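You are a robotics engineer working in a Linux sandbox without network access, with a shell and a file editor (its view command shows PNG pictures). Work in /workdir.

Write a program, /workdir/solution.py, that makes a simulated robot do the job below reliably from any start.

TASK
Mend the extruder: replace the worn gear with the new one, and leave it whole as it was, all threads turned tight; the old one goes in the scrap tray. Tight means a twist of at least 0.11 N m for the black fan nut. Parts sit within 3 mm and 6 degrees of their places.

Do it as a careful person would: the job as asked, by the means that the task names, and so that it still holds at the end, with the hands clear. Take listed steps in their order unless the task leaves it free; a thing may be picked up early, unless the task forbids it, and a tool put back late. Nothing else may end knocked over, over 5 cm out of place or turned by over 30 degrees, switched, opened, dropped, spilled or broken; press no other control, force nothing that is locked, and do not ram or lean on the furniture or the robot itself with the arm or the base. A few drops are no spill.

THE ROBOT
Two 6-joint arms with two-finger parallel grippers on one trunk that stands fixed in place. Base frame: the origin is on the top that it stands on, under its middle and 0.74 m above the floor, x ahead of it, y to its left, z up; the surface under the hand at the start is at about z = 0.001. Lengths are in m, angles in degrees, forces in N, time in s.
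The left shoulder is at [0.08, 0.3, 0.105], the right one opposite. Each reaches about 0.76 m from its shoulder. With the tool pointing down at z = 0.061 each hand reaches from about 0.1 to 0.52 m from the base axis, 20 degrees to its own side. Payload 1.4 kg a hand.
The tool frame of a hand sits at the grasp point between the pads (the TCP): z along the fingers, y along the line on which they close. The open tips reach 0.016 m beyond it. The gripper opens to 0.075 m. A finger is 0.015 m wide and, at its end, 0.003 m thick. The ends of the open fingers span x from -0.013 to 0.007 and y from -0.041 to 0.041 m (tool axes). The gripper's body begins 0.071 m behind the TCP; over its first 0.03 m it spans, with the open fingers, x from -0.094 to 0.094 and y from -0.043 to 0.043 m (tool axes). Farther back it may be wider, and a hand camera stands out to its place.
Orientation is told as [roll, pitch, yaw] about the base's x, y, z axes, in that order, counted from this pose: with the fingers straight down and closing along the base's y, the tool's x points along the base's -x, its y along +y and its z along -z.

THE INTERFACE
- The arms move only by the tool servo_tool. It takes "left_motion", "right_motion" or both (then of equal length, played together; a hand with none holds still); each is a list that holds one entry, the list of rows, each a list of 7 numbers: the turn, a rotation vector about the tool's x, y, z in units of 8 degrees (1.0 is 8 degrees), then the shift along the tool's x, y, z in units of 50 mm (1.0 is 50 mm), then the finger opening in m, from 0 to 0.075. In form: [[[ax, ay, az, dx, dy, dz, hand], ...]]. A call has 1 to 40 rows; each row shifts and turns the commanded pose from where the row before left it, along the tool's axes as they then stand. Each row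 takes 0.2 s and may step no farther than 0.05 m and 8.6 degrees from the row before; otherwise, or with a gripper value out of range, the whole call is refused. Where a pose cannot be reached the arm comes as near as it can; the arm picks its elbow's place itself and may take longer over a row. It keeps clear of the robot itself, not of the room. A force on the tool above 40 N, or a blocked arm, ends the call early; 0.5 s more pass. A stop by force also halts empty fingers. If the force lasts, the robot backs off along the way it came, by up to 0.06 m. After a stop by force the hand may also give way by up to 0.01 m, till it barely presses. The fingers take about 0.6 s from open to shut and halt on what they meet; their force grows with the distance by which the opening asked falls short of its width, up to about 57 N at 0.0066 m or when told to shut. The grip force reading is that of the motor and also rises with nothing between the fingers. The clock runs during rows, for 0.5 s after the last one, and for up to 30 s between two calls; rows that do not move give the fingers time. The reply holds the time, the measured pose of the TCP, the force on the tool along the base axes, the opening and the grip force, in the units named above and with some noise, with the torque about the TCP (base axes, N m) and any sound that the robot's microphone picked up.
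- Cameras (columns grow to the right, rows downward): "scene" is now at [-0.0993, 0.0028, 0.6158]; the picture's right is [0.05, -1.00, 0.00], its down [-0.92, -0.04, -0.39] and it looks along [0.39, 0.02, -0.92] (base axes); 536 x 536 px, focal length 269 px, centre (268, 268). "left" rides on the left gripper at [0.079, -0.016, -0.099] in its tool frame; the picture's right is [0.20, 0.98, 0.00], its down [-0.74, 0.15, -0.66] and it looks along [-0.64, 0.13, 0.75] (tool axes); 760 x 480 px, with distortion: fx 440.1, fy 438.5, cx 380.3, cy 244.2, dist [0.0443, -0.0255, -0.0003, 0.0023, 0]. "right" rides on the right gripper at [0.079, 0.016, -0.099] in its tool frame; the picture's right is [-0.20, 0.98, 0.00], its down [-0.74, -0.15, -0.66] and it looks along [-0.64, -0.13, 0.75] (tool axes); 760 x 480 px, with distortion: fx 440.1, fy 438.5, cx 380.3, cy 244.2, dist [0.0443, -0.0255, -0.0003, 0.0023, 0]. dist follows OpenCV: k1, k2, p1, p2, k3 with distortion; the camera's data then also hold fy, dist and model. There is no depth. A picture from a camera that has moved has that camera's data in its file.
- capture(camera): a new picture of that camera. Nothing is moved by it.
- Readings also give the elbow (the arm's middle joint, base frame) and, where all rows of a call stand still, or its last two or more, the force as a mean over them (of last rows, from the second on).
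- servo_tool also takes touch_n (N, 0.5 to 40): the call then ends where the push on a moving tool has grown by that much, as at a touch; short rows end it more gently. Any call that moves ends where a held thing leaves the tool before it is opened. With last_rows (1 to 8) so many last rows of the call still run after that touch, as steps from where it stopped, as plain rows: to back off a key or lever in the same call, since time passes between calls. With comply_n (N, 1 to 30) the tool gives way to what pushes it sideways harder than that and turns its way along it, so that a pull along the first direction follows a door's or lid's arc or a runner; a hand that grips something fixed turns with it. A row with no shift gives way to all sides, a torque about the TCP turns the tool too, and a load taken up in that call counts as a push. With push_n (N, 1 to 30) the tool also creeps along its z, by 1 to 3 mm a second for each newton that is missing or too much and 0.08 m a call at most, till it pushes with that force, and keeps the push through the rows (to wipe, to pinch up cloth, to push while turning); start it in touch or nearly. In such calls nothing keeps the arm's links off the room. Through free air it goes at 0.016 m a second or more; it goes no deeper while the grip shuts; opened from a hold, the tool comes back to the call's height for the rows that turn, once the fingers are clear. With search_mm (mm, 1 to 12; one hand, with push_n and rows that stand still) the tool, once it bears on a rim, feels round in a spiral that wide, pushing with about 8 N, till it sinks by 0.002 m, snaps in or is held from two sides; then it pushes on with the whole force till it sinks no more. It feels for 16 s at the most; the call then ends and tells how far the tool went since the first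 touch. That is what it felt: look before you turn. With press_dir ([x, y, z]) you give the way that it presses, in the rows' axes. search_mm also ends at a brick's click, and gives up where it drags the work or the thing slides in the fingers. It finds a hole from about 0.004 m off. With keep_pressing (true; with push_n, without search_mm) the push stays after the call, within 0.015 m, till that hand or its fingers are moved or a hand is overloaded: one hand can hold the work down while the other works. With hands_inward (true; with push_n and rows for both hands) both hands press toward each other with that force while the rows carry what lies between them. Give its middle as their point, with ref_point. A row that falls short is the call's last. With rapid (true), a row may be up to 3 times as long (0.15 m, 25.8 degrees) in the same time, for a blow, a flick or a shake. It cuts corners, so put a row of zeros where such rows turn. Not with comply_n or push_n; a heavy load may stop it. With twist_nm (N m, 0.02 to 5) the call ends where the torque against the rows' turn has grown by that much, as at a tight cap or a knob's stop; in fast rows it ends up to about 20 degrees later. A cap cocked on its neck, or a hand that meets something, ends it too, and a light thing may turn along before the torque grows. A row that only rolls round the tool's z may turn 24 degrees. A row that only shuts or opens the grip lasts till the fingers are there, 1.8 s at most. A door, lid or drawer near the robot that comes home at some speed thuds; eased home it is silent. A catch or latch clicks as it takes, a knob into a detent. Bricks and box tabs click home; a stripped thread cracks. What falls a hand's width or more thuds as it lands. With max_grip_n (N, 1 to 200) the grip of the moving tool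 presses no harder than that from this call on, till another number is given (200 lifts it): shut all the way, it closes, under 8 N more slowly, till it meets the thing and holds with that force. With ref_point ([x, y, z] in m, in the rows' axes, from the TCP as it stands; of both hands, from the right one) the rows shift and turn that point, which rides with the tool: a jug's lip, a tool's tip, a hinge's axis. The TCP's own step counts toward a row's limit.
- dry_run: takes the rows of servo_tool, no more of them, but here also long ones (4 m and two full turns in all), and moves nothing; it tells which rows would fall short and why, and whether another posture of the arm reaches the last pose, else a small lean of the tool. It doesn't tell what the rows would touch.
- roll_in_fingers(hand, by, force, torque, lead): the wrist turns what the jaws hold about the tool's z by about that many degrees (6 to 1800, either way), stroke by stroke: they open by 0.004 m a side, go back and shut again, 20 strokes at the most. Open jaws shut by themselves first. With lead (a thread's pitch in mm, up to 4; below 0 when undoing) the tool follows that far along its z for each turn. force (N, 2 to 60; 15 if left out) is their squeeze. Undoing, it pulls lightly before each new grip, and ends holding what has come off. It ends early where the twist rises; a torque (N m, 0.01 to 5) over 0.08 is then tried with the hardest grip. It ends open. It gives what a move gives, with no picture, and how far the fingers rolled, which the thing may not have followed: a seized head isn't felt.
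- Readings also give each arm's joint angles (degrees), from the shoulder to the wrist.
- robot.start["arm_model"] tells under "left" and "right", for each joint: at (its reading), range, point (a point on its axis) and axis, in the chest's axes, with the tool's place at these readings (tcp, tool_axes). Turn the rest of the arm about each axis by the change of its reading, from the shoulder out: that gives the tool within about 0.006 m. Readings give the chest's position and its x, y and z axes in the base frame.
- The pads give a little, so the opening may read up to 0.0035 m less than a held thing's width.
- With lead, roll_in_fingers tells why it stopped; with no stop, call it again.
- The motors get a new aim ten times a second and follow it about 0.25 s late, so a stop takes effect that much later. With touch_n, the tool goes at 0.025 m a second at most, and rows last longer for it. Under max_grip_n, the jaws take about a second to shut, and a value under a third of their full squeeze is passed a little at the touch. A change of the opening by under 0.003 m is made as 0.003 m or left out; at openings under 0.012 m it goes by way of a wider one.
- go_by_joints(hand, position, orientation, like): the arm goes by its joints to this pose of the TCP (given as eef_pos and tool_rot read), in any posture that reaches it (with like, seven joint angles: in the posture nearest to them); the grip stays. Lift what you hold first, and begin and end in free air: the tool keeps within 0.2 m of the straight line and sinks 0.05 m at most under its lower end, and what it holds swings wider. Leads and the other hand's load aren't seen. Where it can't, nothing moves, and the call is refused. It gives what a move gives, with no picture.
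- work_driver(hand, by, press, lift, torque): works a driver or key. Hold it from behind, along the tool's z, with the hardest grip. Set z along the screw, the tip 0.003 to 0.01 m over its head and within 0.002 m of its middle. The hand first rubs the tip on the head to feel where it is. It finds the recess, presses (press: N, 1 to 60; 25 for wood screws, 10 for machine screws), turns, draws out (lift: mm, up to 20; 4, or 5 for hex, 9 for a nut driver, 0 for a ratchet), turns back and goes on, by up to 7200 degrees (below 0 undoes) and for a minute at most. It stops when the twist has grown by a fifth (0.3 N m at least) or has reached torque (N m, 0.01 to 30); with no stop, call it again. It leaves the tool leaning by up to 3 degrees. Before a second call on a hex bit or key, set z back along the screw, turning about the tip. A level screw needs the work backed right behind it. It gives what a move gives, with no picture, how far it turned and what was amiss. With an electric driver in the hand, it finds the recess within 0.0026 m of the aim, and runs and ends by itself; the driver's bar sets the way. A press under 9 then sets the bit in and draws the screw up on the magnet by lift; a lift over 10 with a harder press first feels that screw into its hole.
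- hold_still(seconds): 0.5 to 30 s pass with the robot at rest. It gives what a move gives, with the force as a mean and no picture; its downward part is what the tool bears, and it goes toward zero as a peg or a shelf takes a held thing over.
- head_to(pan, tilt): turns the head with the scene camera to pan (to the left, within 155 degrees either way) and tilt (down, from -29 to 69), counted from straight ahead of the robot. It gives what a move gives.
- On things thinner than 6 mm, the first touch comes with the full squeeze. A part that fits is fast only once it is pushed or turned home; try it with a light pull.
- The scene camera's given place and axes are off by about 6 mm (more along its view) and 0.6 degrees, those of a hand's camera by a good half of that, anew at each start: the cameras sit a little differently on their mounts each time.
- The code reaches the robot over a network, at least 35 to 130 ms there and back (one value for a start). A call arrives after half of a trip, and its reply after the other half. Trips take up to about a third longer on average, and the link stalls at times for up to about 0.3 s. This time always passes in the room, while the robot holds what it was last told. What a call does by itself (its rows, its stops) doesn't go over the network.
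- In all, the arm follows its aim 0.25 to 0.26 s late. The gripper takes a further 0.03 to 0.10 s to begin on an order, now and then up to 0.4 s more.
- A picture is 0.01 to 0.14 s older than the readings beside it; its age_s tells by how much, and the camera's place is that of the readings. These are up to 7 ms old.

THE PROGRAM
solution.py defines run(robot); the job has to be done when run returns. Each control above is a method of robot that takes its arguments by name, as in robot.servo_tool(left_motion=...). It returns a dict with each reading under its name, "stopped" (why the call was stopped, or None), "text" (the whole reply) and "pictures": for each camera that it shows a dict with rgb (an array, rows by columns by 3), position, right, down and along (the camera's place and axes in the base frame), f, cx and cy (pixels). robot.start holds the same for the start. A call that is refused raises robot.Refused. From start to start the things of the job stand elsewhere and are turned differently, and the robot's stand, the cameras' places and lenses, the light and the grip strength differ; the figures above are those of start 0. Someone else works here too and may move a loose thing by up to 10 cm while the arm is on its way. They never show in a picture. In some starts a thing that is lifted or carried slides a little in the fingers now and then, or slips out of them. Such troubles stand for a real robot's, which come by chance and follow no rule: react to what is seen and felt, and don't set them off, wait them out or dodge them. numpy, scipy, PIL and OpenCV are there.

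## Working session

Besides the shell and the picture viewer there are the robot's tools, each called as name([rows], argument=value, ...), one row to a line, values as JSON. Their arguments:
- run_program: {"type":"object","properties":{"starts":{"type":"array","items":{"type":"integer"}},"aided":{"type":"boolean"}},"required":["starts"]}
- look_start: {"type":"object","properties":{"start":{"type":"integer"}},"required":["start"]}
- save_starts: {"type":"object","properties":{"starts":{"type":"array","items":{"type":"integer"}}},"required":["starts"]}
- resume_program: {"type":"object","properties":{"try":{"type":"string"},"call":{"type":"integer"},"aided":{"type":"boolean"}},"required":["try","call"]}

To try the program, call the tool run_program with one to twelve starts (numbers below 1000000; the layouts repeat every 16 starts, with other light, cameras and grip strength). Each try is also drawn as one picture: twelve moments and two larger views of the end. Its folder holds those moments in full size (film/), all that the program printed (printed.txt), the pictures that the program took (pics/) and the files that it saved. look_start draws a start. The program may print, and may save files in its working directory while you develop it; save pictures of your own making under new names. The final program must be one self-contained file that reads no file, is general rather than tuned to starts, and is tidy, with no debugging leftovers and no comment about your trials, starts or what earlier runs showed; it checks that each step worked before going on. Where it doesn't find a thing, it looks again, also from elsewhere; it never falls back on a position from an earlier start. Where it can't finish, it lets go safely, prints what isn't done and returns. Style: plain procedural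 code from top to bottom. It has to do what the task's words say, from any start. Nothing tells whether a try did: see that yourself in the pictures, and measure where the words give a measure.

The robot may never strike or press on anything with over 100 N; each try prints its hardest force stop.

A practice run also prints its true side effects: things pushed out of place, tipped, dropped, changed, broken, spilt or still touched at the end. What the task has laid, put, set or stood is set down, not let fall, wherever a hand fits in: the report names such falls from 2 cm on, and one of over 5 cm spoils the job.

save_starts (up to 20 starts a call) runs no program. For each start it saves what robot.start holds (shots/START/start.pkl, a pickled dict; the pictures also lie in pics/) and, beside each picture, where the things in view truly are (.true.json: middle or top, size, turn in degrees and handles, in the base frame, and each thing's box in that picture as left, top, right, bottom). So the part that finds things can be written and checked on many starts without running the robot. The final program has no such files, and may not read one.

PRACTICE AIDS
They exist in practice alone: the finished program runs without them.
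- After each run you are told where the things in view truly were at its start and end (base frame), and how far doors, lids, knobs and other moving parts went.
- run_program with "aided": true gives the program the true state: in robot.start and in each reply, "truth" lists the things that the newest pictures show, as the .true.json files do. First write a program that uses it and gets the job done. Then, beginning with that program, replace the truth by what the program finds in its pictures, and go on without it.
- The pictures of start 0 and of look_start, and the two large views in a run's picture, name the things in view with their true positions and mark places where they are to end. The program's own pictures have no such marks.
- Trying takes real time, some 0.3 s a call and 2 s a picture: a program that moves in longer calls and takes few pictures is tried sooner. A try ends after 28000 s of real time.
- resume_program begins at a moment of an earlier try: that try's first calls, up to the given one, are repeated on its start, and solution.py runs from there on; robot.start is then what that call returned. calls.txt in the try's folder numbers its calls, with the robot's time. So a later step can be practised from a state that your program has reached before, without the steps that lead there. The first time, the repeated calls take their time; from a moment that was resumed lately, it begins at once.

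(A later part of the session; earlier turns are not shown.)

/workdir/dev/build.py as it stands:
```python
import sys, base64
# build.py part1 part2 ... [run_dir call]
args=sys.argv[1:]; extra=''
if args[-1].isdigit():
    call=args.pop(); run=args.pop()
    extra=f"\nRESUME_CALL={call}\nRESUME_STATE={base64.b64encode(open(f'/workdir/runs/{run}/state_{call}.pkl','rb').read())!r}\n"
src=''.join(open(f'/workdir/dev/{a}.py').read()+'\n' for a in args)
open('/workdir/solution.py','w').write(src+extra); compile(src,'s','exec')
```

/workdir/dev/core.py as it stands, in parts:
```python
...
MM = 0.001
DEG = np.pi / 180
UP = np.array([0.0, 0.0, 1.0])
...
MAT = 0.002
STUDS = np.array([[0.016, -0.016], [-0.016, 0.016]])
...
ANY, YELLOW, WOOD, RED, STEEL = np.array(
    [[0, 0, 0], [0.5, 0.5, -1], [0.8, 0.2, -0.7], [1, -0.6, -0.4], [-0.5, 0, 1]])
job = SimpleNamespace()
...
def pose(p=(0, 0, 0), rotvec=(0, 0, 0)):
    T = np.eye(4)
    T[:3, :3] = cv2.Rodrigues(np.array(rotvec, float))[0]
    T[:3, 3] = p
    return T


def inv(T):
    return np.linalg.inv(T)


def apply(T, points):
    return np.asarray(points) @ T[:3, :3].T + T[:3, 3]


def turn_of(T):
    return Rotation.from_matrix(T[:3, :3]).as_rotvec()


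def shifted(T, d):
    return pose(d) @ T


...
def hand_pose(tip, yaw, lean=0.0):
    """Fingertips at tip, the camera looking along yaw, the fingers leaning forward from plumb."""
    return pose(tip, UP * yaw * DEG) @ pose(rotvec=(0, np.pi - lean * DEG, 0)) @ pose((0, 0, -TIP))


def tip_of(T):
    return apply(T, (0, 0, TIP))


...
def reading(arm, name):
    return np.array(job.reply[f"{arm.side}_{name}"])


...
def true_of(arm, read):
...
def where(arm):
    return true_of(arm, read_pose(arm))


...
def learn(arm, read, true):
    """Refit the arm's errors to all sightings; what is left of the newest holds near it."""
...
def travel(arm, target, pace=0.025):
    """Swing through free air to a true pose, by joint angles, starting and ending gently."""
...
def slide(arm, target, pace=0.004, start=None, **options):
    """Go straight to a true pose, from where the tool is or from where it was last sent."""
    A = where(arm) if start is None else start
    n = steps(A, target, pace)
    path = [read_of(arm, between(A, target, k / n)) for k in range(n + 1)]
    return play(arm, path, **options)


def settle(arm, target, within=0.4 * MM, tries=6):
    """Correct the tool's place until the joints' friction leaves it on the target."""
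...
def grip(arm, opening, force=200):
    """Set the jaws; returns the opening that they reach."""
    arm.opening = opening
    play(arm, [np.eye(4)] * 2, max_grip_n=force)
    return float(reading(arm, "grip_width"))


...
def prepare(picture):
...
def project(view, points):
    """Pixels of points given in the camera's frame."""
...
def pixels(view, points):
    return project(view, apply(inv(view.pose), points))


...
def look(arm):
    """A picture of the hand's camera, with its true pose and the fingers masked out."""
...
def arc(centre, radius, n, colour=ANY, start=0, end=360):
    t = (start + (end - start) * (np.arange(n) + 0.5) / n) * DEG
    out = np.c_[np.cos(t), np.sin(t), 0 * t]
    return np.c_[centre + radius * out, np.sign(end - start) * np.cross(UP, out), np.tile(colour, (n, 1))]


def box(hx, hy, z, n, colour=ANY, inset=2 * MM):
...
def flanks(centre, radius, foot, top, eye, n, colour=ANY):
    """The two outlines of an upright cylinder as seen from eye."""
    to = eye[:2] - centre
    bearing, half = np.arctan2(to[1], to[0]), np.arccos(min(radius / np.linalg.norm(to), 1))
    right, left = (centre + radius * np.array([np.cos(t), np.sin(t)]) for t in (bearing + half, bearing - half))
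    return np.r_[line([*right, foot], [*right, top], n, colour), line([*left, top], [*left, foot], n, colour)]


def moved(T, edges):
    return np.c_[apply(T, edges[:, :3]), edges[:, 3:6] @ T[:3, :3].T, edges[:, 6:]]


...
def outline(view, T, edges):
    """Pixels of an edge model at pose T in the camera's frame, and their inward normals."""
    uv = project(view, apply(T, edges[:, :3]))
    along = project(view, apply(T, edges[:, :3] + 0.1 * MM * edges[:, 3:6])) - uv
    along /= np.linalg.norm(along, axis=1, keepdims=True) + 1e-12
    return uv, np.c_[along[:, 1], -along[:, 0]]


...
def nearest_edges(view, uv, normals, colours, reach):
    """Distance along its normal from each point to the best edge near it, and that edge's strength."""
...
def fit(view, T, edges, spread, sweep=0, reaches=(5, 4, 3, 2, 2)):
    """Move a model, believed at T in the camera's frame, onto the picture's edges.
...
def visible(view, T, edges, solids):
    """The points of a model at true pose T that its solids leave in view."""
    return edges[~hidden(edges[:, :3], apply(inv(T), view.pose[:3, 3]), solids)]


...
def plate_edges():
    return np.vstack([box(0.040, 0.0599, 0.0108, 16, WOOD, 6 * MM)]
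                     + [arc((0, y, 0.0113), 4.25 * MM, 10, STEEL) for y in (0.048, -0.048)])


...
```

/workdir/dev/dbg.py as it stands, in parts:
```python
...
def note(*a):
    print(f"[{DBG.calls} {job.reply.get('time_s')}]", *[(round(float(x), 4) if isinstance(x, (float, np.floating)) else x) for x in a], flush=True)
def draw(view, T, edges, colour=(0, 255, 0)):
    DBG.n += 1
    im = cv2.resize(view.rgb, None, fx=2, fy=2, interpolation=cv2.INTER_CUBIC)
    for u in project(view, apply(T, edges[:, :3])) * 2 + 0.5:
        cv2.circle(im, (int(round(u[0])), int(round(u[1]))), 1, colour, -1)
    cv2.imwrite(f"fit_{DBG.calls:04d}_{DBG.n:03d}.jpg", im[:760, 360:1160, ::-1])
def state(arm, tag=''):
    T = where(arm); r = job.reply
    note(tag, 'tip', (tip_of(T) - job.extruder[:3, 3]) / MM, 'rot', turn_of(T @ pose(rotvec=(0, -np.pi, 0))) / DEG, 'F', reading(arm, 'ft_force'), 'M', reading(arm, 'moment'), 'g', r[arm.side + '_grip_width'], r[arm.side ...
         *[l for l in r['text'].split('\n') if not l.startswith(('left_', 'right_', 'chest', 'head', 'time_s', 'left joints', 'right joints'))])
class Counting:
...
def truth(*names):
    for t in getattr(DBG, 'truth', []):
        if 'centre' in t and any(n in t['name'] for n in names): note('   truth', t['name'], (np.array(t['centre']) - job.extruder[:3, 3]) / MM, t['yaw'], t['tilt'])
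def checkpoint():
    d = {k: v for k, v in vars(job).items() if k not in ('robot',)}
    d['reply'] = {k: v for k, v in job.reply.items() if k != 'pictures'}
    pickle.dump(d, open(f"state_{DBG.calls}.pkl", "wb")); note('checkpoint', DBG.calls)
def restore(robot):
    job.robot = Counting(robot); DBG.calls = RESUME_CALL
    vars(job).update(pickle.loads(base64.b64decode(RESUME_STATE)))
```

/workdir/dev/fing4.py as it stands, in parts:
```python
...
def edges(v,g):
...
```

View /workdir/pics/m2.png

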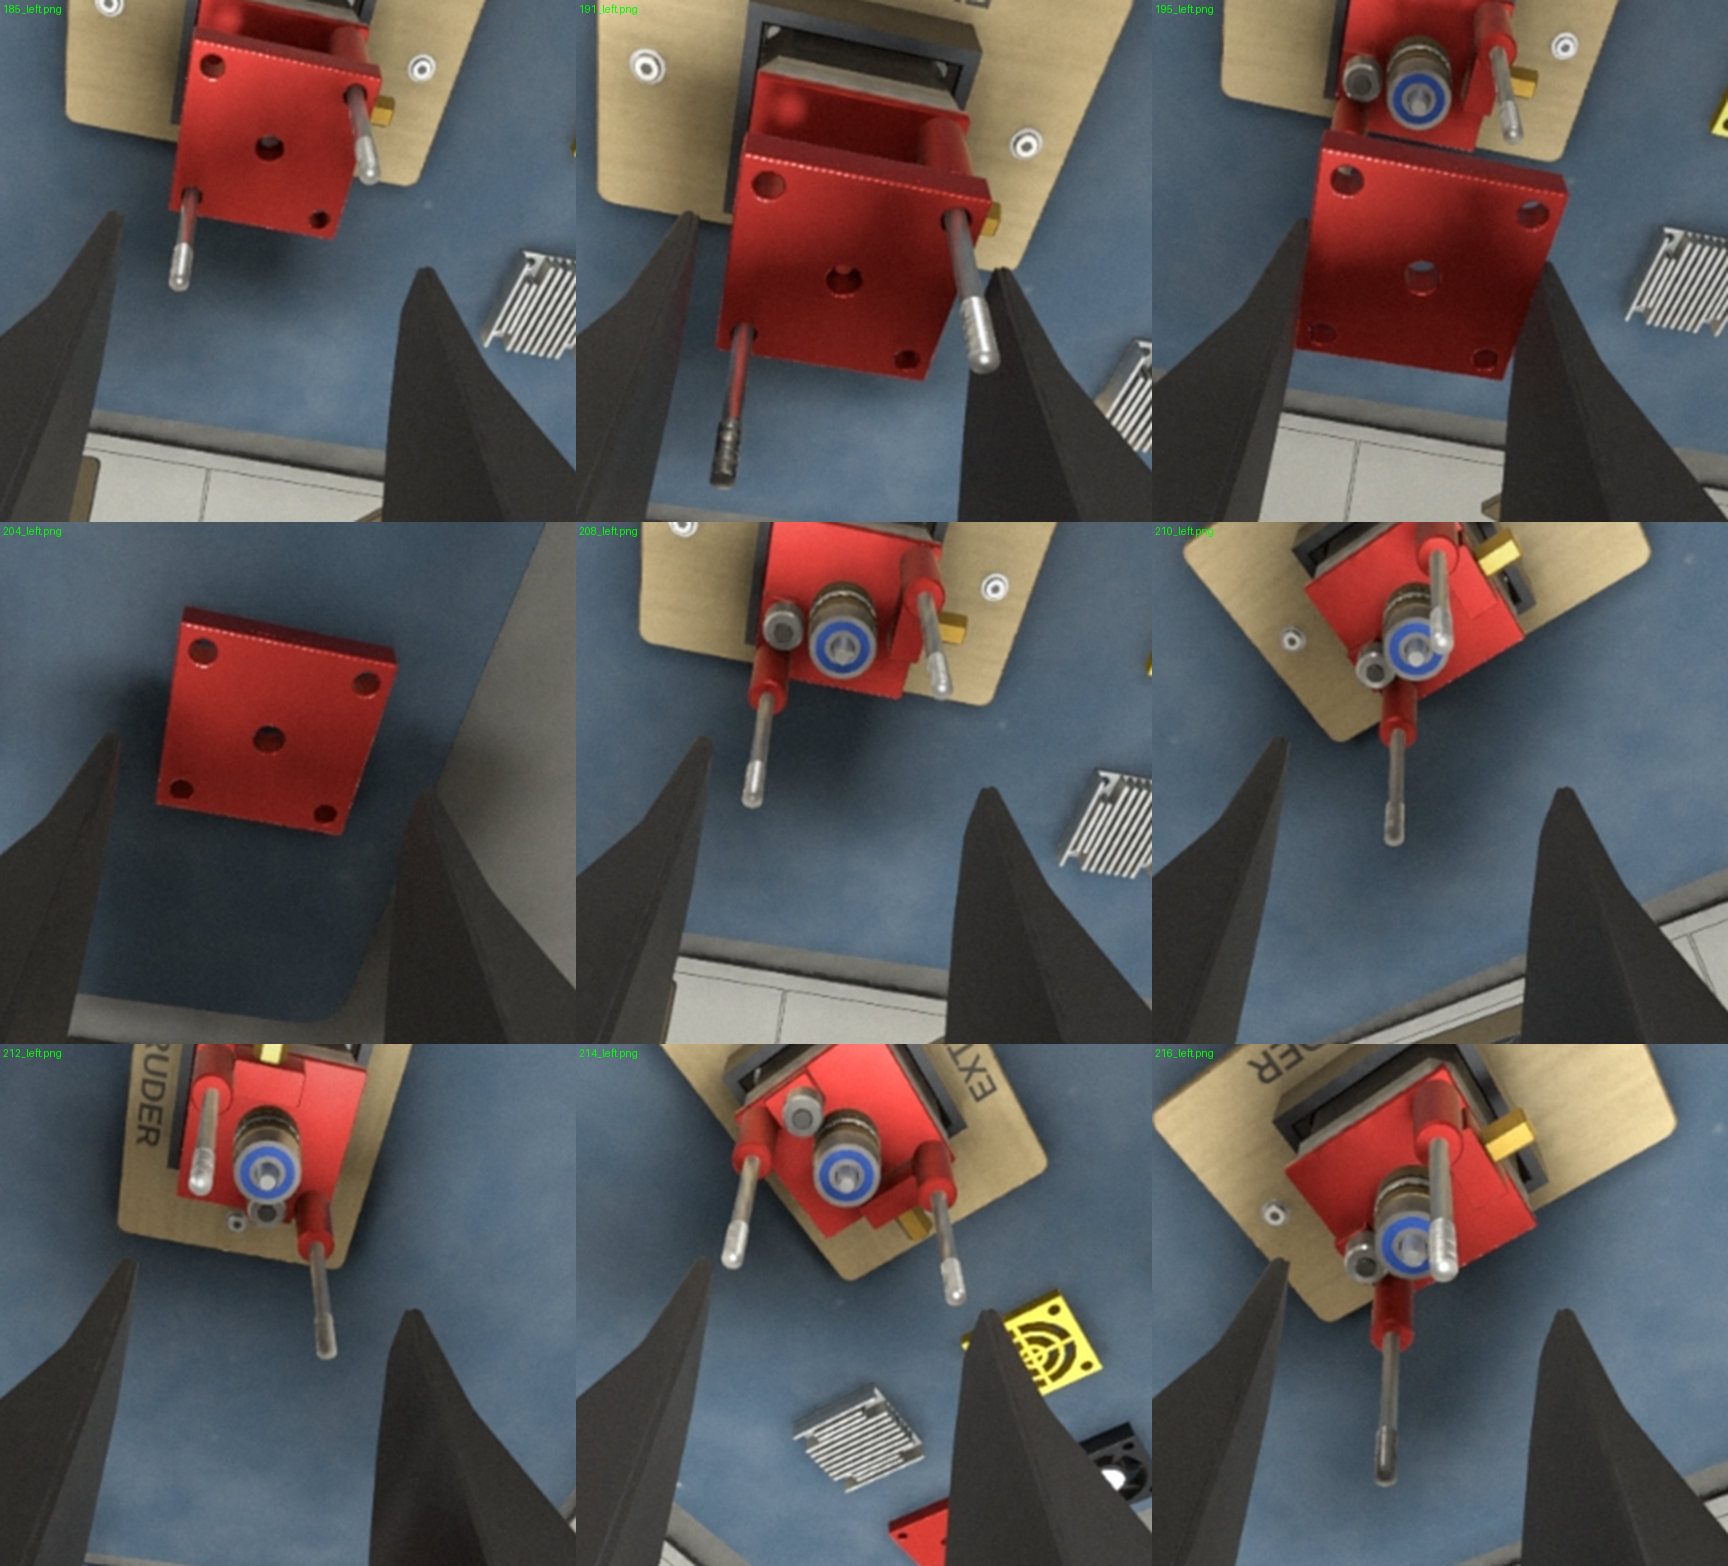

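```bash
cd /workdir
cat > dev/off.py <<'E'
# offline helpers: from off import *
import sys, json, pickle, glob
exec(open('/workdir/dev/core.py').read())
exec(open('/workdir/dev/dbg.py').read())
def state_of(run, call):
    vars(job).update(pickle.load(open(f'/workdir/runs/{run}/state_{call}.pkl', 'rb'))); return job.arm
def raw(run, n, cam='left'):
    f = f'/workdir/runs/{run}/pics/{n:03d}_{cam}'
    p = json.load(open(f + '.json')); p['rgb'] = cv2.imread(f + '.png')[:, :, ::-1].copy(); return p
def load(run, n, arm):
    v = prepare(raw(run, n, arm.side)); v.read = v.pose @ inv(arm.told_mount); v.tool = true_of(arm, v.read); v.pose = v.tool @ arm.mount; return v
def crop(v, centre, half=70, z=5, edges=None, T=np.eye(4), gamma=1):
    c = pixels(v, np.array(centre)); l, t = int(c[0] - half), int(c[1] - half)
    M = np.array([[z, 0, -l * z + (z - 1) / 2], [0, z, -t * z + (z - 1) / 2]], float)
    im = cv2.warpAffine(v.rgb, M, (2 * half * z, 2 * half * z), flags=cv2.INTER_CUBIC)
    im = (255 * (im / 255.) ** gamma).astype(np.uint8)
    if edges is not None:
        for u in pixels(v, apply(T, edges[:, :3])):
            q = M @ [*u, 1]; cv2.circle(im, (int(round(q[0])), int(round(q[1]))), 1, (0, 255, 0), -1)
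    return im
def sheet(ims, cols, name='m'):
    while len(ims) % cols: ims.append(ims[0] * 0)
    cv2.imwrite(f'/workdir/pics/{name}.png', np.vstack([np.hstack(ims[i:i + cols]) for i in range(0, len(ims), cols)])[:, :, ::-1])
E
cat > dev/t2.py <<'E'
from off import *
R='006_start7'; arm=state_of(R,197); E=job.extruder
ims=[]
for n in (208,210,212,214,216,219):
    v=load(R,n,arm)
    pivot=pose(UP*0.055)
    ed=np.vstack([plate_edges(), box(.021,.021,.055,10,RED)])
    ed=visible(v,E,ed,[(0,0,.01,.055,.0209,.0209),(0,0,.01,.024,.0255,.0255)])
    T,s=fit(v,inv(v.pose)@E@pivot,moved(inv(pivot),ed),(1,1,1,.3,.3,.3),0,(6,4,3,2,2))
    new=E@pivot@inv(T); print(n,s,(apply(inv(pivot)@inv(E)@v.pose@T@pivot,[0,0,0]))/MM)
    v.pose=new
    m=np.vstack([arc((0,0,.077),.008,30),arc((0,0,.069),.008,30),arc((0,0,.055),.0085,30),arc((0,0,.083),.0025,12),arc((0,-.015,.069),.0055,20),box(.021,.021,.055,10)]+[arc((*s,z),r,12) for s in STUDS for z,r in ((.078,.0045),(.121,.002),(.113,.002))])
    ims.append(crop(v,apply(E,(0,0,.075)),72 if n<216 else 72,4,m,E))
sheet(ims,3)
E
cd dev; python t2.py
```

```text
208 0.8958333333333334 [-0.62 -0.77 54.95]
210 0.7857142857142857 [-0.52 -0.27 55.42]
212 0.8111111111111111 [ 0.08  0.44 55.37]
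214 0.7582417582417582 [ 0.08 -0.26 55.25]
216 0.81 [-0.97 -0.73 55.  ]
219 0.7254901960784313 [-1.32 -0.64 55.19]
```

View /workdir/pics/m.png

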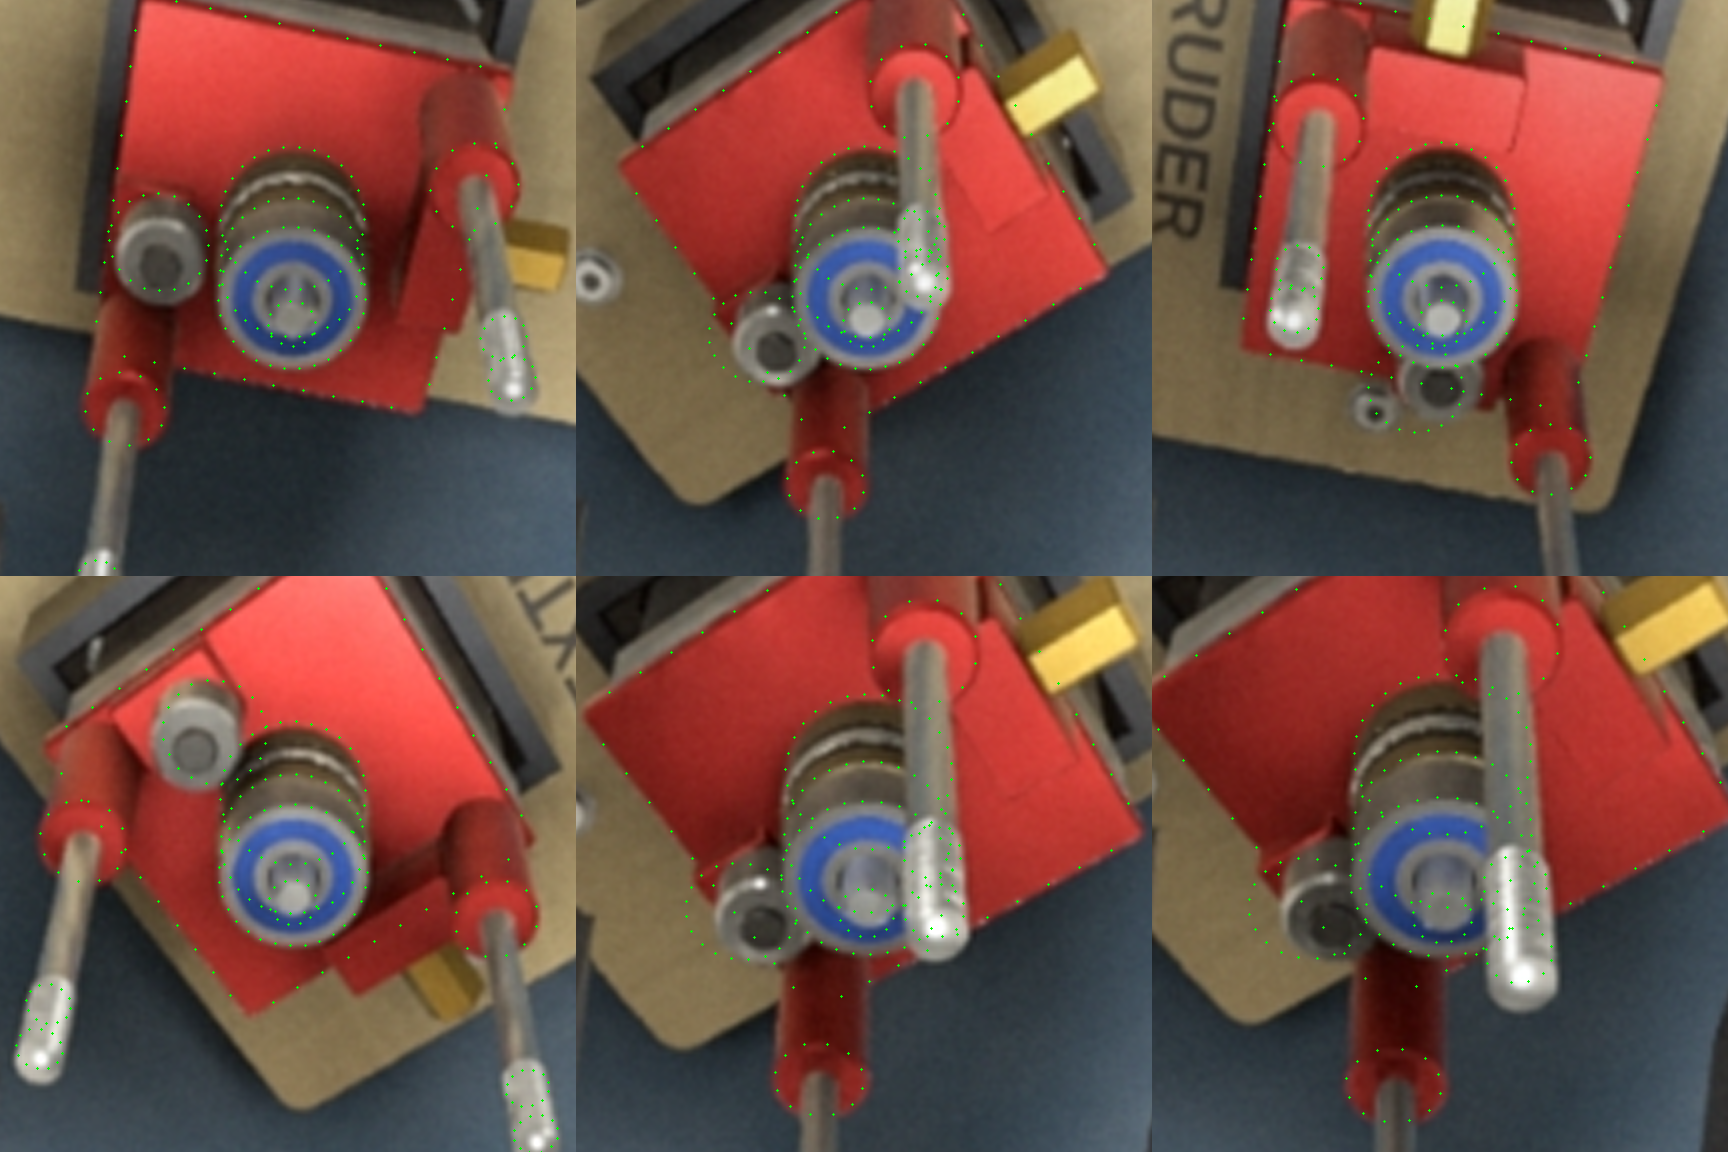

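```bash
cd /workdir/dev; cat > t3.py <<'E'
from off import *
R='006_start7'; arm=state_of(R,197); E=job.extruder
V=[]
pivot=pose(UP*0.055)
for n in (208,210,212,214,216,219,221):
    v=load(R,n,arm)
    ed=np.vstack([plate_edges(), box(.021,.021,.055,10,RED), arc((0,0,.077),.008,30)]+[arc((*s,.078),.0045,16) for s in STUDS])
    ed=visible(v,E,ed,[(0,0,.01,.055,.0209,.0209),(0,0,.01,.024,.0255,.0255)]+[(*s,.055,.078,.0045) for s in STUDS]+[(*s,.055,.125,.002) for s in STUDS])
    T,s=fit(v,inv(v.pose)@E@pivot,moved(inv(pivot),ed),(1,1,1,.3,.3,.3),0,(6,4,3,2,2))
    v.pose=E@pivot@inv(T); V.append(v)
def refine(name,x0,make,views=V,T=E,reaches=(5,4,3,2,2,1.5)):
    x=np.array(x0,float)
    for reach in reaches:
        Js=[];os_=[];ws=[]
        for v in views:
            C=inv(v.pose)@T; eye=apply(inv(T),v.pose[:3,3])
            ed=make(x*MM,eye); uv,nr=outline(v,C,ed)
            off,st=nearest_edges(v,uv,nr,ed[:,6:],reach)
            J=np.stack([((project(v,apply(C,make((x+.01*e)*MM,eye)[:,:3]))-uv)*nr).sum(1)/.01 for e in np.eye(len(x))],1)
            Js.append(J);os_.append(off);ws.append(np.clip(st/5,0,1))
        J=np.vstack(Js);off=np.concatenate(os_);w0=np.concatenate(ws);dx=np.zeros(len(x))
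        for _ in range(6):
            w=w0/(1+((off-J@dx)/(reach/4))**2); dx=np.linalg.solve(J.T@(J*w[:,None])+.5*np.eye(len(x)),J.T@(w*off))
        x+=dx
    print(name,x,'share',((abs(off-J@dx)<.6)&(w0>.3)).mean().round(2)); return x
def far_arc(c,r,eye,n=14,col=ANY):
    a=np.degrees(np.arctan2(c[1]-eye[1],c[0]-eye[0])); return arc(c,r,n,col,a-80,a+80)
if __name__=='__main__':
  BLUE=np.array([-1,-.2,1.])
  refine('bearing',(0,0,77,8),lambda x,e:arc(x[:3],x[3],30))
  refine('blue outer',(0,0,77,6.5),lambda x,e:arc(x[:3],x[3],30,BLUE))
  refine('blue inner',(0,0,77,4),lambda x,e:arc(x[:3],x[3],30,-BLUE))
  refine('shaft top',(0,0,83.5,1.8),lambda x,e:arc(x[:3],x[3],12,np.ones(3)),reaches=(3,2,2,1.5))
  refine('idler',(0,-14,67,5),lambda x,e:far_arc(x[:3],x[3],e),reaches=(4,3,2,2,1.5))
  refine('idler bolt',(0,-14,67.5,2.5),lambda x,e:arc(x[:3],x[3],14,-np.ones(3)))
  for s in STUDS/MM:
    refine('post',(*s,78,4.5),lambda x,e:arc(x[:3],x[3],20))
    refine('stud',(*s,1.5),lambda x,e:flanks(x[:2],x[2],.085,.108,e,12),reaches=(3,2,2,1.5))
    refine('thread',(*s,1.9),lambda x,e:flanks(x[:2],x[2],.116,.122,e,6),reaches=(3,2,2,1.5))
    refine('tip',(124.5,),lambda x,e:far_arc(np.r_[s*MM,x[0]],.0019,e,6),reaches=(4,3,2,2,1.5))
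  refine('base',(21,21,55),lambda x,e:box(x[0],x[1],x[2],10,RED))
  def pt(n,uv): return (V[n],uv)
  ims=[]
  for v in V[:6]:
    m=np.vstack([moved(pose((0,.0155,0)),box(.008,.0045,.066,8,inset=1e-5)),moved(pose((0.002,-.015,0)),box(.008,.005,.059,8,inset=1e-5))])
    ims.append(crop(v,apply(E,(0,0,.068)),56,5,m,E,.7))
  sheet(ims,3)
E
python t3.py
```

```text
bearing [-0.    0.03 77.04  7.96] share 0.81
blue outer [ 0.05  0.04 76.98  6.56] share 0.83
blue inner [-0.    0.01 76.95  4.21] share 0.86
shaft top [-0.03  0.   81.97  1.87] share 0.77
idler [  0.84 -14.07  68.19   4.5 ] share 0.54
idler bolt [  2.32 -14.83  67.11   3.28] share 0.49
post [ 16.06 -15.93  77.95   4.82] share 0.74
stud [ 16.02 -15.73   1.77] share 0.89
thread [ 15.95 -15.87   2.05] share 0.79
tip [123.15] share 0.86
post [-16.06  15.62  78.8    4.33] share 0.58
stud [-15.89  15.96   1.84] share 0.85
thread [-15.88  16.04   2.04] share 0.8
tip [123.65] share 0.76
base [21.13 21.06 55.02] share 0.71
```

View /workdir/pics/m.png

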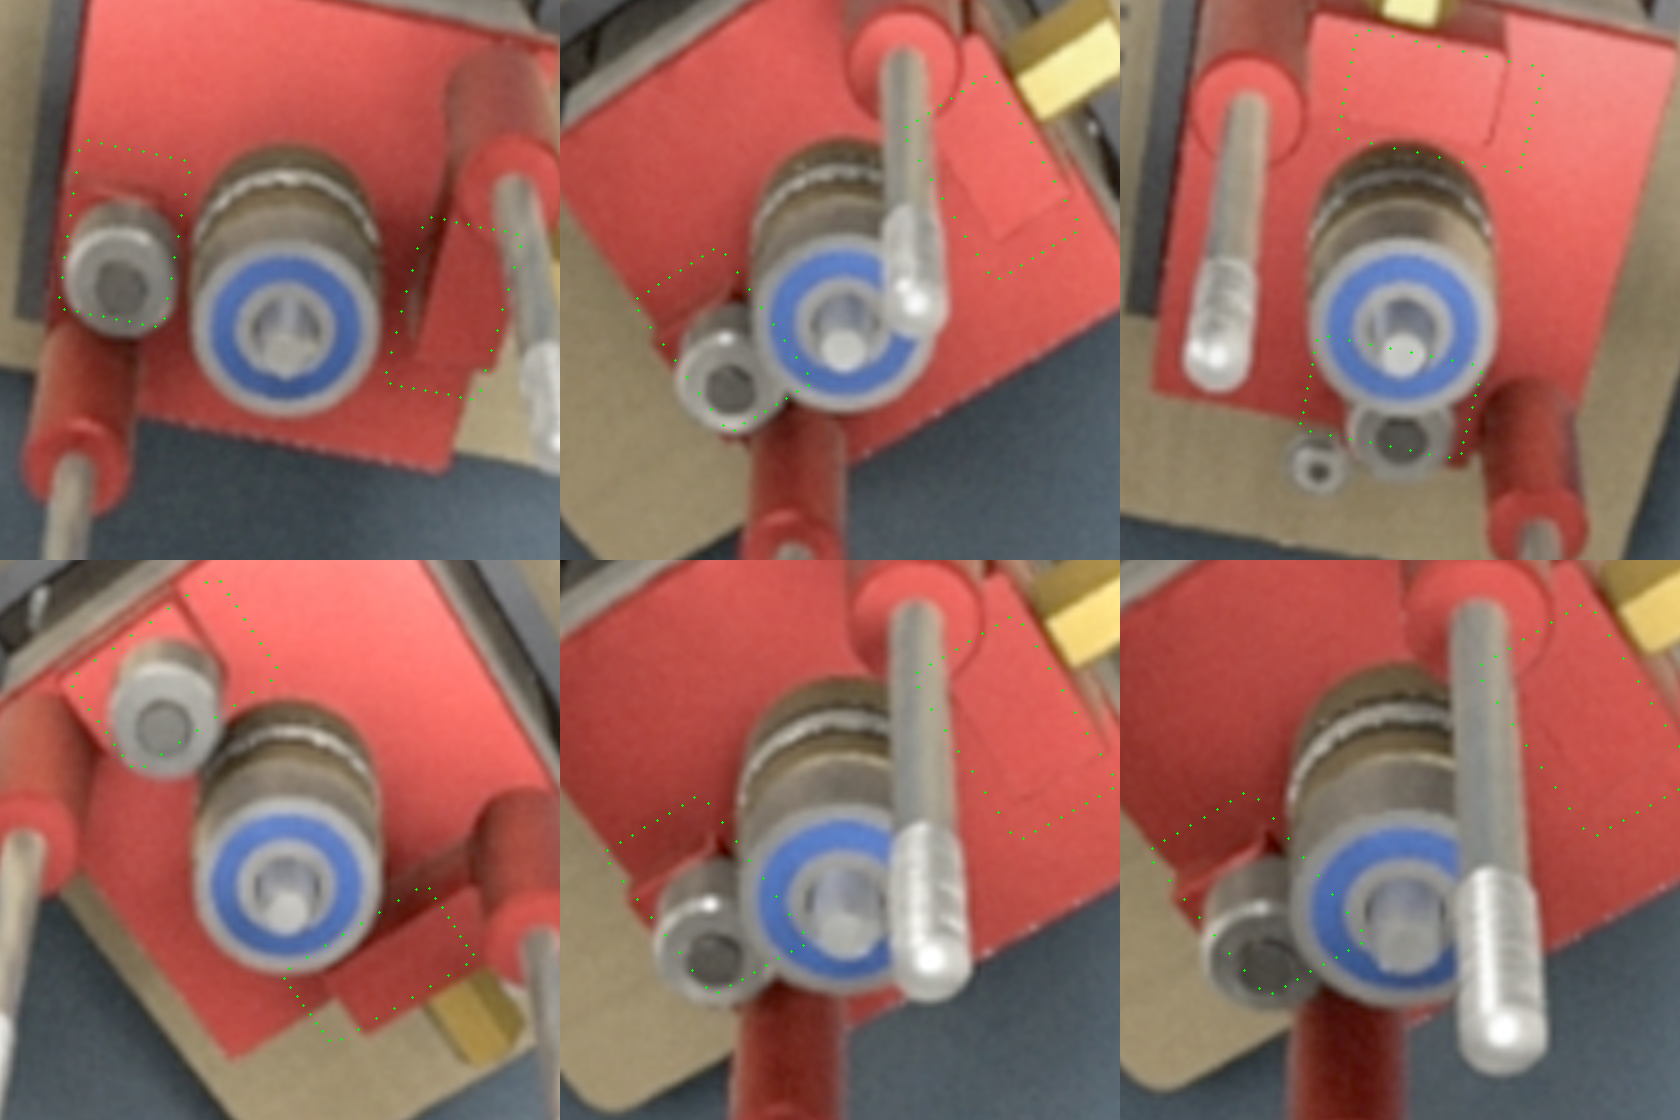

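```bash
cd /workdir
python - <<'E'
s=open('/workdir/dev/dbg.py').read()
s=s.replace("r['stopped'] or '',","(r['stopped'] or '')[:70],").replace("'left joints', 'right joints'))]","'left joints', 'right joints', 'stopped'))]")
open('/workdir/dev/dbg.py','w').write(s)
E
cat > dev/e6.py <<'E'
def sight_open(arm):
    view = look(arm); pivot = pose(UP * 0.07)
    ed = np.vstack([plate_edges(), box(.0211, .0211, .055, 14, RED)] + [arc((*s, .078), .0045, 16) for s in STUDS]
                   + [flanks(s, .0018, .085, .11, apply(inv(job.extruder), view.pose[:3, 3]), 8) for s in STUDS])
    ed = visible(view, job.extruder, ed, [(0, 0, .01, .055, .0209, .0209), (0, 0, .01, .024, .0255, .0255), (0, 0, .055, .077, .008)] + [(*s, .055, .078, .0045) for s in STUDS] + [(*s, .055, .125, .0018) for s in STUDS])
    T, share = fit(view, inv(view.pose) @ job.extruder @ pivot, moved(inv(pivot), ed), (1.5, 1.5, 1.5, .4, .4, .4), 9, (6, 4, 3, 2, 2))
    seen = job.extruder @ pivot @ inv(T) @ inv(arm.mount)
    note("sight", share, (tip_of(seen) - tip_of(view.tool)) / MM, turn_of(seen @ inv(view.tool)) / DEG)
    draw(view, T, moved(inv(pivot), ed))
    if share > .55: learn(arm, view.read, seen)

def put(arm, spot, yaw, below, names):
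    E = job.extruder[:3, 3]
    T = where(arm); slide(arm, shifted(T, UP * 0.008), 0.002); state(arm, 'up'); look(arm); truth(*names)
    slide(arm, shifted(T, UP * (0.15 - tip_of(T)[2])), 0.003); state(arm, 'top'); look(arm); truth(*names)
    travel(arm, hand_pose(E + (*spot, 0.15), yaw), 0.015)
    travel(arm, hand_pose(E + (*spot, 0.03), yaw), 0.015); look(arm)
    r = slide(arm, hand_pose(E + (*spot, MAT + below - 0.006), yaw), 0.002, touch_n=3); state(arm, 'down'); look(arm); truth(*names)
    grip(arm, float(reading(arm, 'grip_width')) + 0.014)
    slide(arm, hand_pose(E + (*spot, 0.03), yaw), 0.006); look(arm); truth(*names)
    travel(arm, hand_pose(E + (*spot, 0.15), yaw))

def run(robot):
    restore(robot)
    arm = job.arm
    E = job.extruder[:3, 3]
    for name, z, spot in (('bearing', 0.071, (-0.07, 0.20)), ('worn', 0.065, (-0.12, 0.14))):
        grip(arm, 0.023)
        T = hand_pose(E + UP * 0.135, -50); travel(arm, T); settle(arm, T); sight_open(arm); settle(arm, T)
        T = hand_pose(E + UP * 0.083, -50); slide(arm, T); sight_open(arm); settle(arm, T); state(arm, name)
        T = hand_pose(E + UP * z, -50); slide(arm, T, 0.002, touch_n=4); state(arm, name); look(arm)
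        grip(arm, 0.0, 20); state(arm, 'shut'); look(arm)
        put(arm, spot, -20, 0.002 if name == 'bearing' else 0.01, [name])
        checkpoint()
    grip(arm, 0.05)
    for d, yaw, lean in [((0, 0, 0.135), 0, 0), ((0, 0, 0.135), -90, 0), ((0, 0, 0.135), 45, 0), ((0, 0, 0.135), -45, 0), ((0, 0, 0.085), -45, 0), ((0, 0, 0.135), -45, 0)]:
        travel(arm, hand_pose(E + d, yaw, lean)); sight_open(arm)
    G = np.array([.142, .067, 0])
    travel(arm, hand_pose(G + UP * 0.15, -70))
    for z, yaw, lean in [(0.06, -70, 0), (0.02, -70, 0), (0.02, -130, 0), (0.02, -10, 0), (0.005, -70, 30), (0.06, -70, 0)]:
        travel(arm, hand_pose(G + UP * (z + 0.005), yaw, lean)); look(arm)
    checkpoint()
E
python dev/build.py core dbg e6 006_start7 197
```

```text
(no output)
```

resume_program(try="006_start7", call=197, aided=true)

```text
start 7: the program ran to its end; ended at 896 s after 86 calls; force stops 0; side effects: none; picture: runs/007_start7/film.png
truly, at the start (base frame, m): new gear middle [0.142, 0.067, 0.007], turned -25.0 degrees; extruder cover middle [0.305, 0.167, 0.082], turned -90.0 degrees; heat sink middle [0.305, 0.168, 0.091], turned -90.0 degrees; cooling fan middle [0.305, 0.168, 0.102], turned -90.0 degrees; fan guard middle [0.305, 0.168, 0.11], turned -90.0 degrees; black fan nut middle [0.321, 0.151, 0.119], turned -90.0 degrees; black fan nut middle [0.289, 0.184, 0.119], turned -90.0 degrees; scrap tray top [0.211, -0.078, 0.006], turned 84.0 degrees; stepper driver middle [0.37, -0.192, 0.014], turned -90.0 degrees; stepper driver middle [0.43, -0.192, 0.014], turned -90.0 degrees; plug-in relay middle [0.305, -0.193, 0.017], turned -90.0 degrees; stepper driver middle [0.37, -0.137, 0.014], turned -90.0 degrees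; stepper driver middle [0.43, -0.137, 0.014], turned -90.0 degrees; plug-in relay middle [0.305, -0.138, 0.017], turned -90.0 degrees; processor module middle [0.22, -0.277, 0.009], turned -90.0 degrees; leaflet middle [0.619, -0.352, 0.133], turned -90.0 degrees
truly, at the end (base frame, m): new gear middle [0.142, 0.067, 0.007], turned -25.0 degrees; shaft bearing middle [0.236, 0.368, 0.006], turned -60.0 degrees; cooling fan middle [0.307, 0.377, 0.007], turned -90.0 degrees; fan guard middle [0.306, 0.377, 0.015], turned -90.0 degrees; black fan nut middle [0.236, 0.327, 0.008], turned -68.0 degrees; black fan nut middle [0.238, 0.287, 0.008], turned 112.0 degrees; worn gear middle [0.192, 0.307, 0.009], turned -60.0 degrees; scrap tray top [0.211, -0.078, 0.006], turned 84.0 degrees; stepper driver middle [0.37, -0.192, 0.014], turned -90.0 degrees; stepper driver middle [0.43, -0.192, 0.014], turned -90.0 degrees; scrap tray middle [0.211, -0.078, 0.013], turned 84.0 degrees; plug-in relay middle [0.305, -0.193, 0.017], turned -90.0 degrees; stepper driver middle [0.37, -0.137, 0.014], turned -90.0 degrees; stepper driver middle [0.43, -0.137, 0.014], turned -90.0 degrees; plug-in relay middle [0.305, -0.138, 0.017], turned -90.0 degrees; processor module middle [0.22, -0.277, 0.009], turned -90.0 degrees
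ft bearing [ 0.   0.5 81. ] -90.0 0
[213 773.1] top tip [  1.65   0.58 150.34] rot [ -0.14   0.08 -50.08] F [-1.9  0.2 -0.3] M [ 0.    0.02 -0.04] g 0.015 16.3 q [ 31.7  10.   84.1  83.8  90.  -19.5] 
[214 773.1]    truth shaft bearing [  1.    0.5 153. ] -90.0 0
[218 786.6] down tip [-69.62 199.77   2.2 ] rot [ -0.27  -0.23 -20.11] F [-0.4  0.3  2.8] M [ 0.    0.01 -0.01] g 0.015 15.9 q [-14.3  -6.9 135.8  49.1  89.8 -35.5] stopped in row 17 (left hand): the force on the tool changed by as muc
[219 786.6]    truth shaft bearing [-69.  200.5   6. ] -60.0 1
[222 789.4]    truth shaft bearing [-69.  200.5   6. ] -60.0 0
[223 791.9] checkpoint 223
[229 800.2] sight 0.8171 [-0.4   0.17 -0.61] [-0.12 -0.25  0.01]
[234 807.5] sight 0.7169 [ 0.11 -0.27  0.49] [0.23 0.21 0.07]
[240 815.4] worn tip [ 0.02 -0.84 82.77] rot [  0.03   0.24 -50.11] F [ 1.1 -0.2  1.1] M [0.   0.02 0.  ] g 0.023 0.1 q [ 32.1   9.4 100.2  68.4  90.1 -19.1] 
[241 818.0] worn tip [-1.45  0.39 66.99] rot [  0.12   0.41 -50.01] F [ 0.9 -0.2  0.7] M [0. 0. 0.] g 0.023 0.1 q [ 32.1   9.6 103.6  65.   90.1 -19.1] stopped in row 9 (left hand): the force on the tool changed by as much
[243 819.6] shut tip [-1.11  0.17 67.06] rot [  0.12   0.18 -50.01] F [ 0.   0.8 -0.4] M [-0.01  0.    0.01] g 0.016 16.0 q [ 32.1   9.5 103.7  64.8  90.2 -19. ] 
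[245 821.3] up tip [-1.12  0.27 74.62] rot [  0.08   0.56 -49.91] F [-1.6  1.  -0.7] M [ 0.    0.   -0.01] g 0.016 16.4 q [ 32.1   9.5 102.   66.8  90.1 -19.1] 
[246 821.3]    truth worn gear [ 0.  -0.5 69. ] -90.0 1
[247 827.4] top tip [ -1.15   0.24 149.53] rot [  0.01  -0.23 -50.16] F [-1.9  1.1 -1.7] M [ 0.   -0.03 -0.02] g 0.016 16.3 q [ 32.1   9.2  85.   83.3  90.1 -19.1] 
[248 827.4]    truth worn gear [  0.   -0.5 145. ] -90.0 0
[252 842.0] down tip [-115.76  139.68   62.33] rot [  0.06  -0.18 -20.02] F [-0.7  0.4  0.7] M [ 0.01 -0.03  0.  ] g 0.016 16.4 q [  2.6 -23.8 133.7  68.1  90.2 -18.5] 
[253 842.0]    truth worn gear [-114.   139.5   58. ] -60.0 1
[256 844.0]    truth worn gear [-113.   139.5    9. ] -60.0 0
[257 846.1] checkpoint 257
[260 850.3] sight 0.8896 [ 0.64  0.88 -0.02] [-0.26  0.09 -0.06]
[262 855.5] sight 0.7975 [-0.5  -0.61  0.27] [ 0.46 -0.22  0.15]
[264 863.1] sight 0.8543 [-0.23  0.06 -0.1 ] [-0.51 -0.01 -0.24]
[266 868.3] sight 0.7751 [ 0.49  0.57 -0.44] [ 0.22 -0.03  0.31]
[268 870.1] sight 0.7798 [ 0.08 -0.17  0.25] [ 0.19  0.36 -0.04]
[270 872.1] sight 0.8 [-0.17 -0.04 -0.44] [-0.17 -0.34  0.06]
[283 896.3] checkpoint 283
```

```bash
cd /workdir; head -c 2500 runs/007_start7/printed.txt | cut -c1-250; echo; sed -n '1,3p;90,110p;245,256p' runs/007_start7/calls.txt | cut -c1-220; ls runs/007_start7/pics | grep png | tr '\n' ' '
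```

```text
[204 757.8] sight 0.816 [-0.36 -0.36 -0.16] [ 0.12 -0.12  0.07]
[206 761.6] sight 0.7394 [0.42 0.01 0.1 ] [0.19 0.31 0.07]
[206 761.6] bearing tip [ 0.06  0.08 83.41] rot [  0.16   0.23 -49.74] F [-0.8  0.4  0.1] M [-0.02  0.05  0.01] g 0.0227 0.1 q [ 32.1   9.3 100.2  68.5  90.2 -18.8] 
[207 764.0] bearing tip [ 0.75  0.02 70.81] rot [  0.19   0.32 -50.14] F [-0.6  0.7 -0.5] M [ 0.02 -0.02 -0.02] g 0.0227 0.0 q [ 32.1   9.7 102.5  65.7  90.2 -19.1] 
[209 765.6] shut tip [ 0.43 -0.56 70.1 ] rot [ -0.08   0.22 -50.04] F [ 2.2 -0.5  3. ] M [-0.03  0.03 -0.04] g 0.015 16.3 q [ 32.1   9.6 102.8  65.5  90.  -19.1] 
[211 767.4] up tip [ 0.07 -0.76 78.19] rot [ -0.03   0.09 -50.14] F [ 1.6 -1.1 -0.5] M [-0.04  0.04  0.  ] g 0.015 16.1 q [ 32.1   9.3 101.3  67.2  90.1 -19.1] 
[212 767.4]    truth shaft bearing [ 0.   0.5 81. ] -90.0 0
[213 773.1] top tip [  1.65   0.58 150.34] rot [ -0.14   0.08 -50.08] F [-1.9  0.2 -0.3] M [ 0.    0.02 -0.04] g 0.015 16.3 q [ 31.7  10.   84.1  83.8  90.  -19.5] 
[214 773.1]    truth shaft bearing [  1.    0.5 153. ] -90.0 0
[218 786.6] down tip [-69.62 199.77   2.2 ] rot [ -0.27  -0.23 -20.11] F [-0.4  0.3  2.8] M [ 0.    0.01 -0.01] g 0.015 15.9 q [-14.3  -6.9 135.8  49.1  89.8 -35.5] stopped in row 17 (left hand): the force on the tool changed by as muc
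[219 786.6]    truth shaft bearing [-69.  200.5   6. ] -60.0 1
[222 789.4]    truth shaft bearing [-69.  200.5   6. ] -60.0 0
[223 791.9] checkpoint 223
[229 800.2] sight 0.8171 [-0.4   0.17 -0.61] [-0.12 -0.25  0.01]
[234 807.5] sight 0.7169 [ 0.11 -0.27  0.49] [0.23 0.21 0.07]
[240 815.4] worn tip [ 0.02 -0.84 82.77] rot [  0.03   0.24 -50.11] F [ 1.1 -0.2  1.1] M [0.   0.02 0.  ] g 0.023 0.1 q [ 32.1   9.4 100.2  68.4  90.1 -19.1] 
[241 818.0] worn tip [-1.45  0.39 66.99] rot [  0.12   0.41 -50.01] F [ 0.9 -0.2  0.7] M [0. 0. 0.] g 0.023 0.1 q [ 32.1   9.6 103.6  65.   90.1 -19.1] stopped in row 9 (left hand): the force on the tool changed by as much
[243 819.6] shut tip [-1.11  0.17 67.06] rot [  0.12   0.18 -50.01] F [ 0.   0.8 -0.4] M [-0.01  0.    0.01] g 0.016 16.0 q [ 32.1   9.5 103.7  64.8  90.2 -19. ] 
[245 821.3] up tip [-1.12  0.27 74.62] rot [  0.08   0.56 -49.91] F [-1.6  1.  -0.7] M [ 0.    0.   -0.01] g 0.016 16.4 q [ 32.1   9.5 102.   66.8  90.1 -19.1] 
[246 821.3]    truth worn gear [ 0.  -0.5 69. ] -90.0 1
[247 827.4] top tip [ -1.15   0.24 149.53] rot [  0.01  -0.23 -50.16] F [-1.9  1.1 -1.7] M [ 0.   -0.03 -0.02] g 0.016 16.3 q [ 32.1   9.2  85.   83.3  90.

1 1.6 s servo_tool
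2 4.0 s servo_tool
3 5.1 s hold_still
90 576.6 s servo_tool
91 577.9 s servo_tool
92 579.1 s servo_tool
93 580.3 s servo_tool
94 580.4 s capture
95 582.2 s servo_tool
96 582.3 s capture
97 585.8 s servo_tool
98 585.9 s capture
99 589.5 s servo_tool
100 592.7 s servo_tool
101 592.8 s capture
102 596.2 s servo_tool
103 596.3 s capture
104 597.6 s servo_tool
105 599.2 s servo_tool
106 599.3 s capture
107 601.7 s servo_tool
108 603.0 s servo_tool
109 605.7 s servo_tool
110 606.9 s servo_tool
245 821.3 s servo_tool
246 821.4 s capture
247 827.4 s servo_tool
248 827.5 s capture
249 832.3 s servo_tool
250 835.3 s servo_tool
251 835.4 s capture
252 842.0 s servo_tool
253 842.1 s capture
254 843.1 s servo_tool
255 844.0 s servo_tool
256 844.1 s capture
223_left.png 230_left.png 232_left.png 234_left.png 236_left.png 238_left.png 240_left.png 243_left.png 245_left.png 249_left.png 256_left.png 261_left.png 269_left.png 271_left.png 273_left.png 275_left.png 279_left.png 281_left.png 284_left.png 288_left.png 290_left.png 292_left.png 294_left.png 296_left.png 298_left.png 302_left.png 304_left.png 306_left.png 308_left.png 310_left.png 312_left.png 
```

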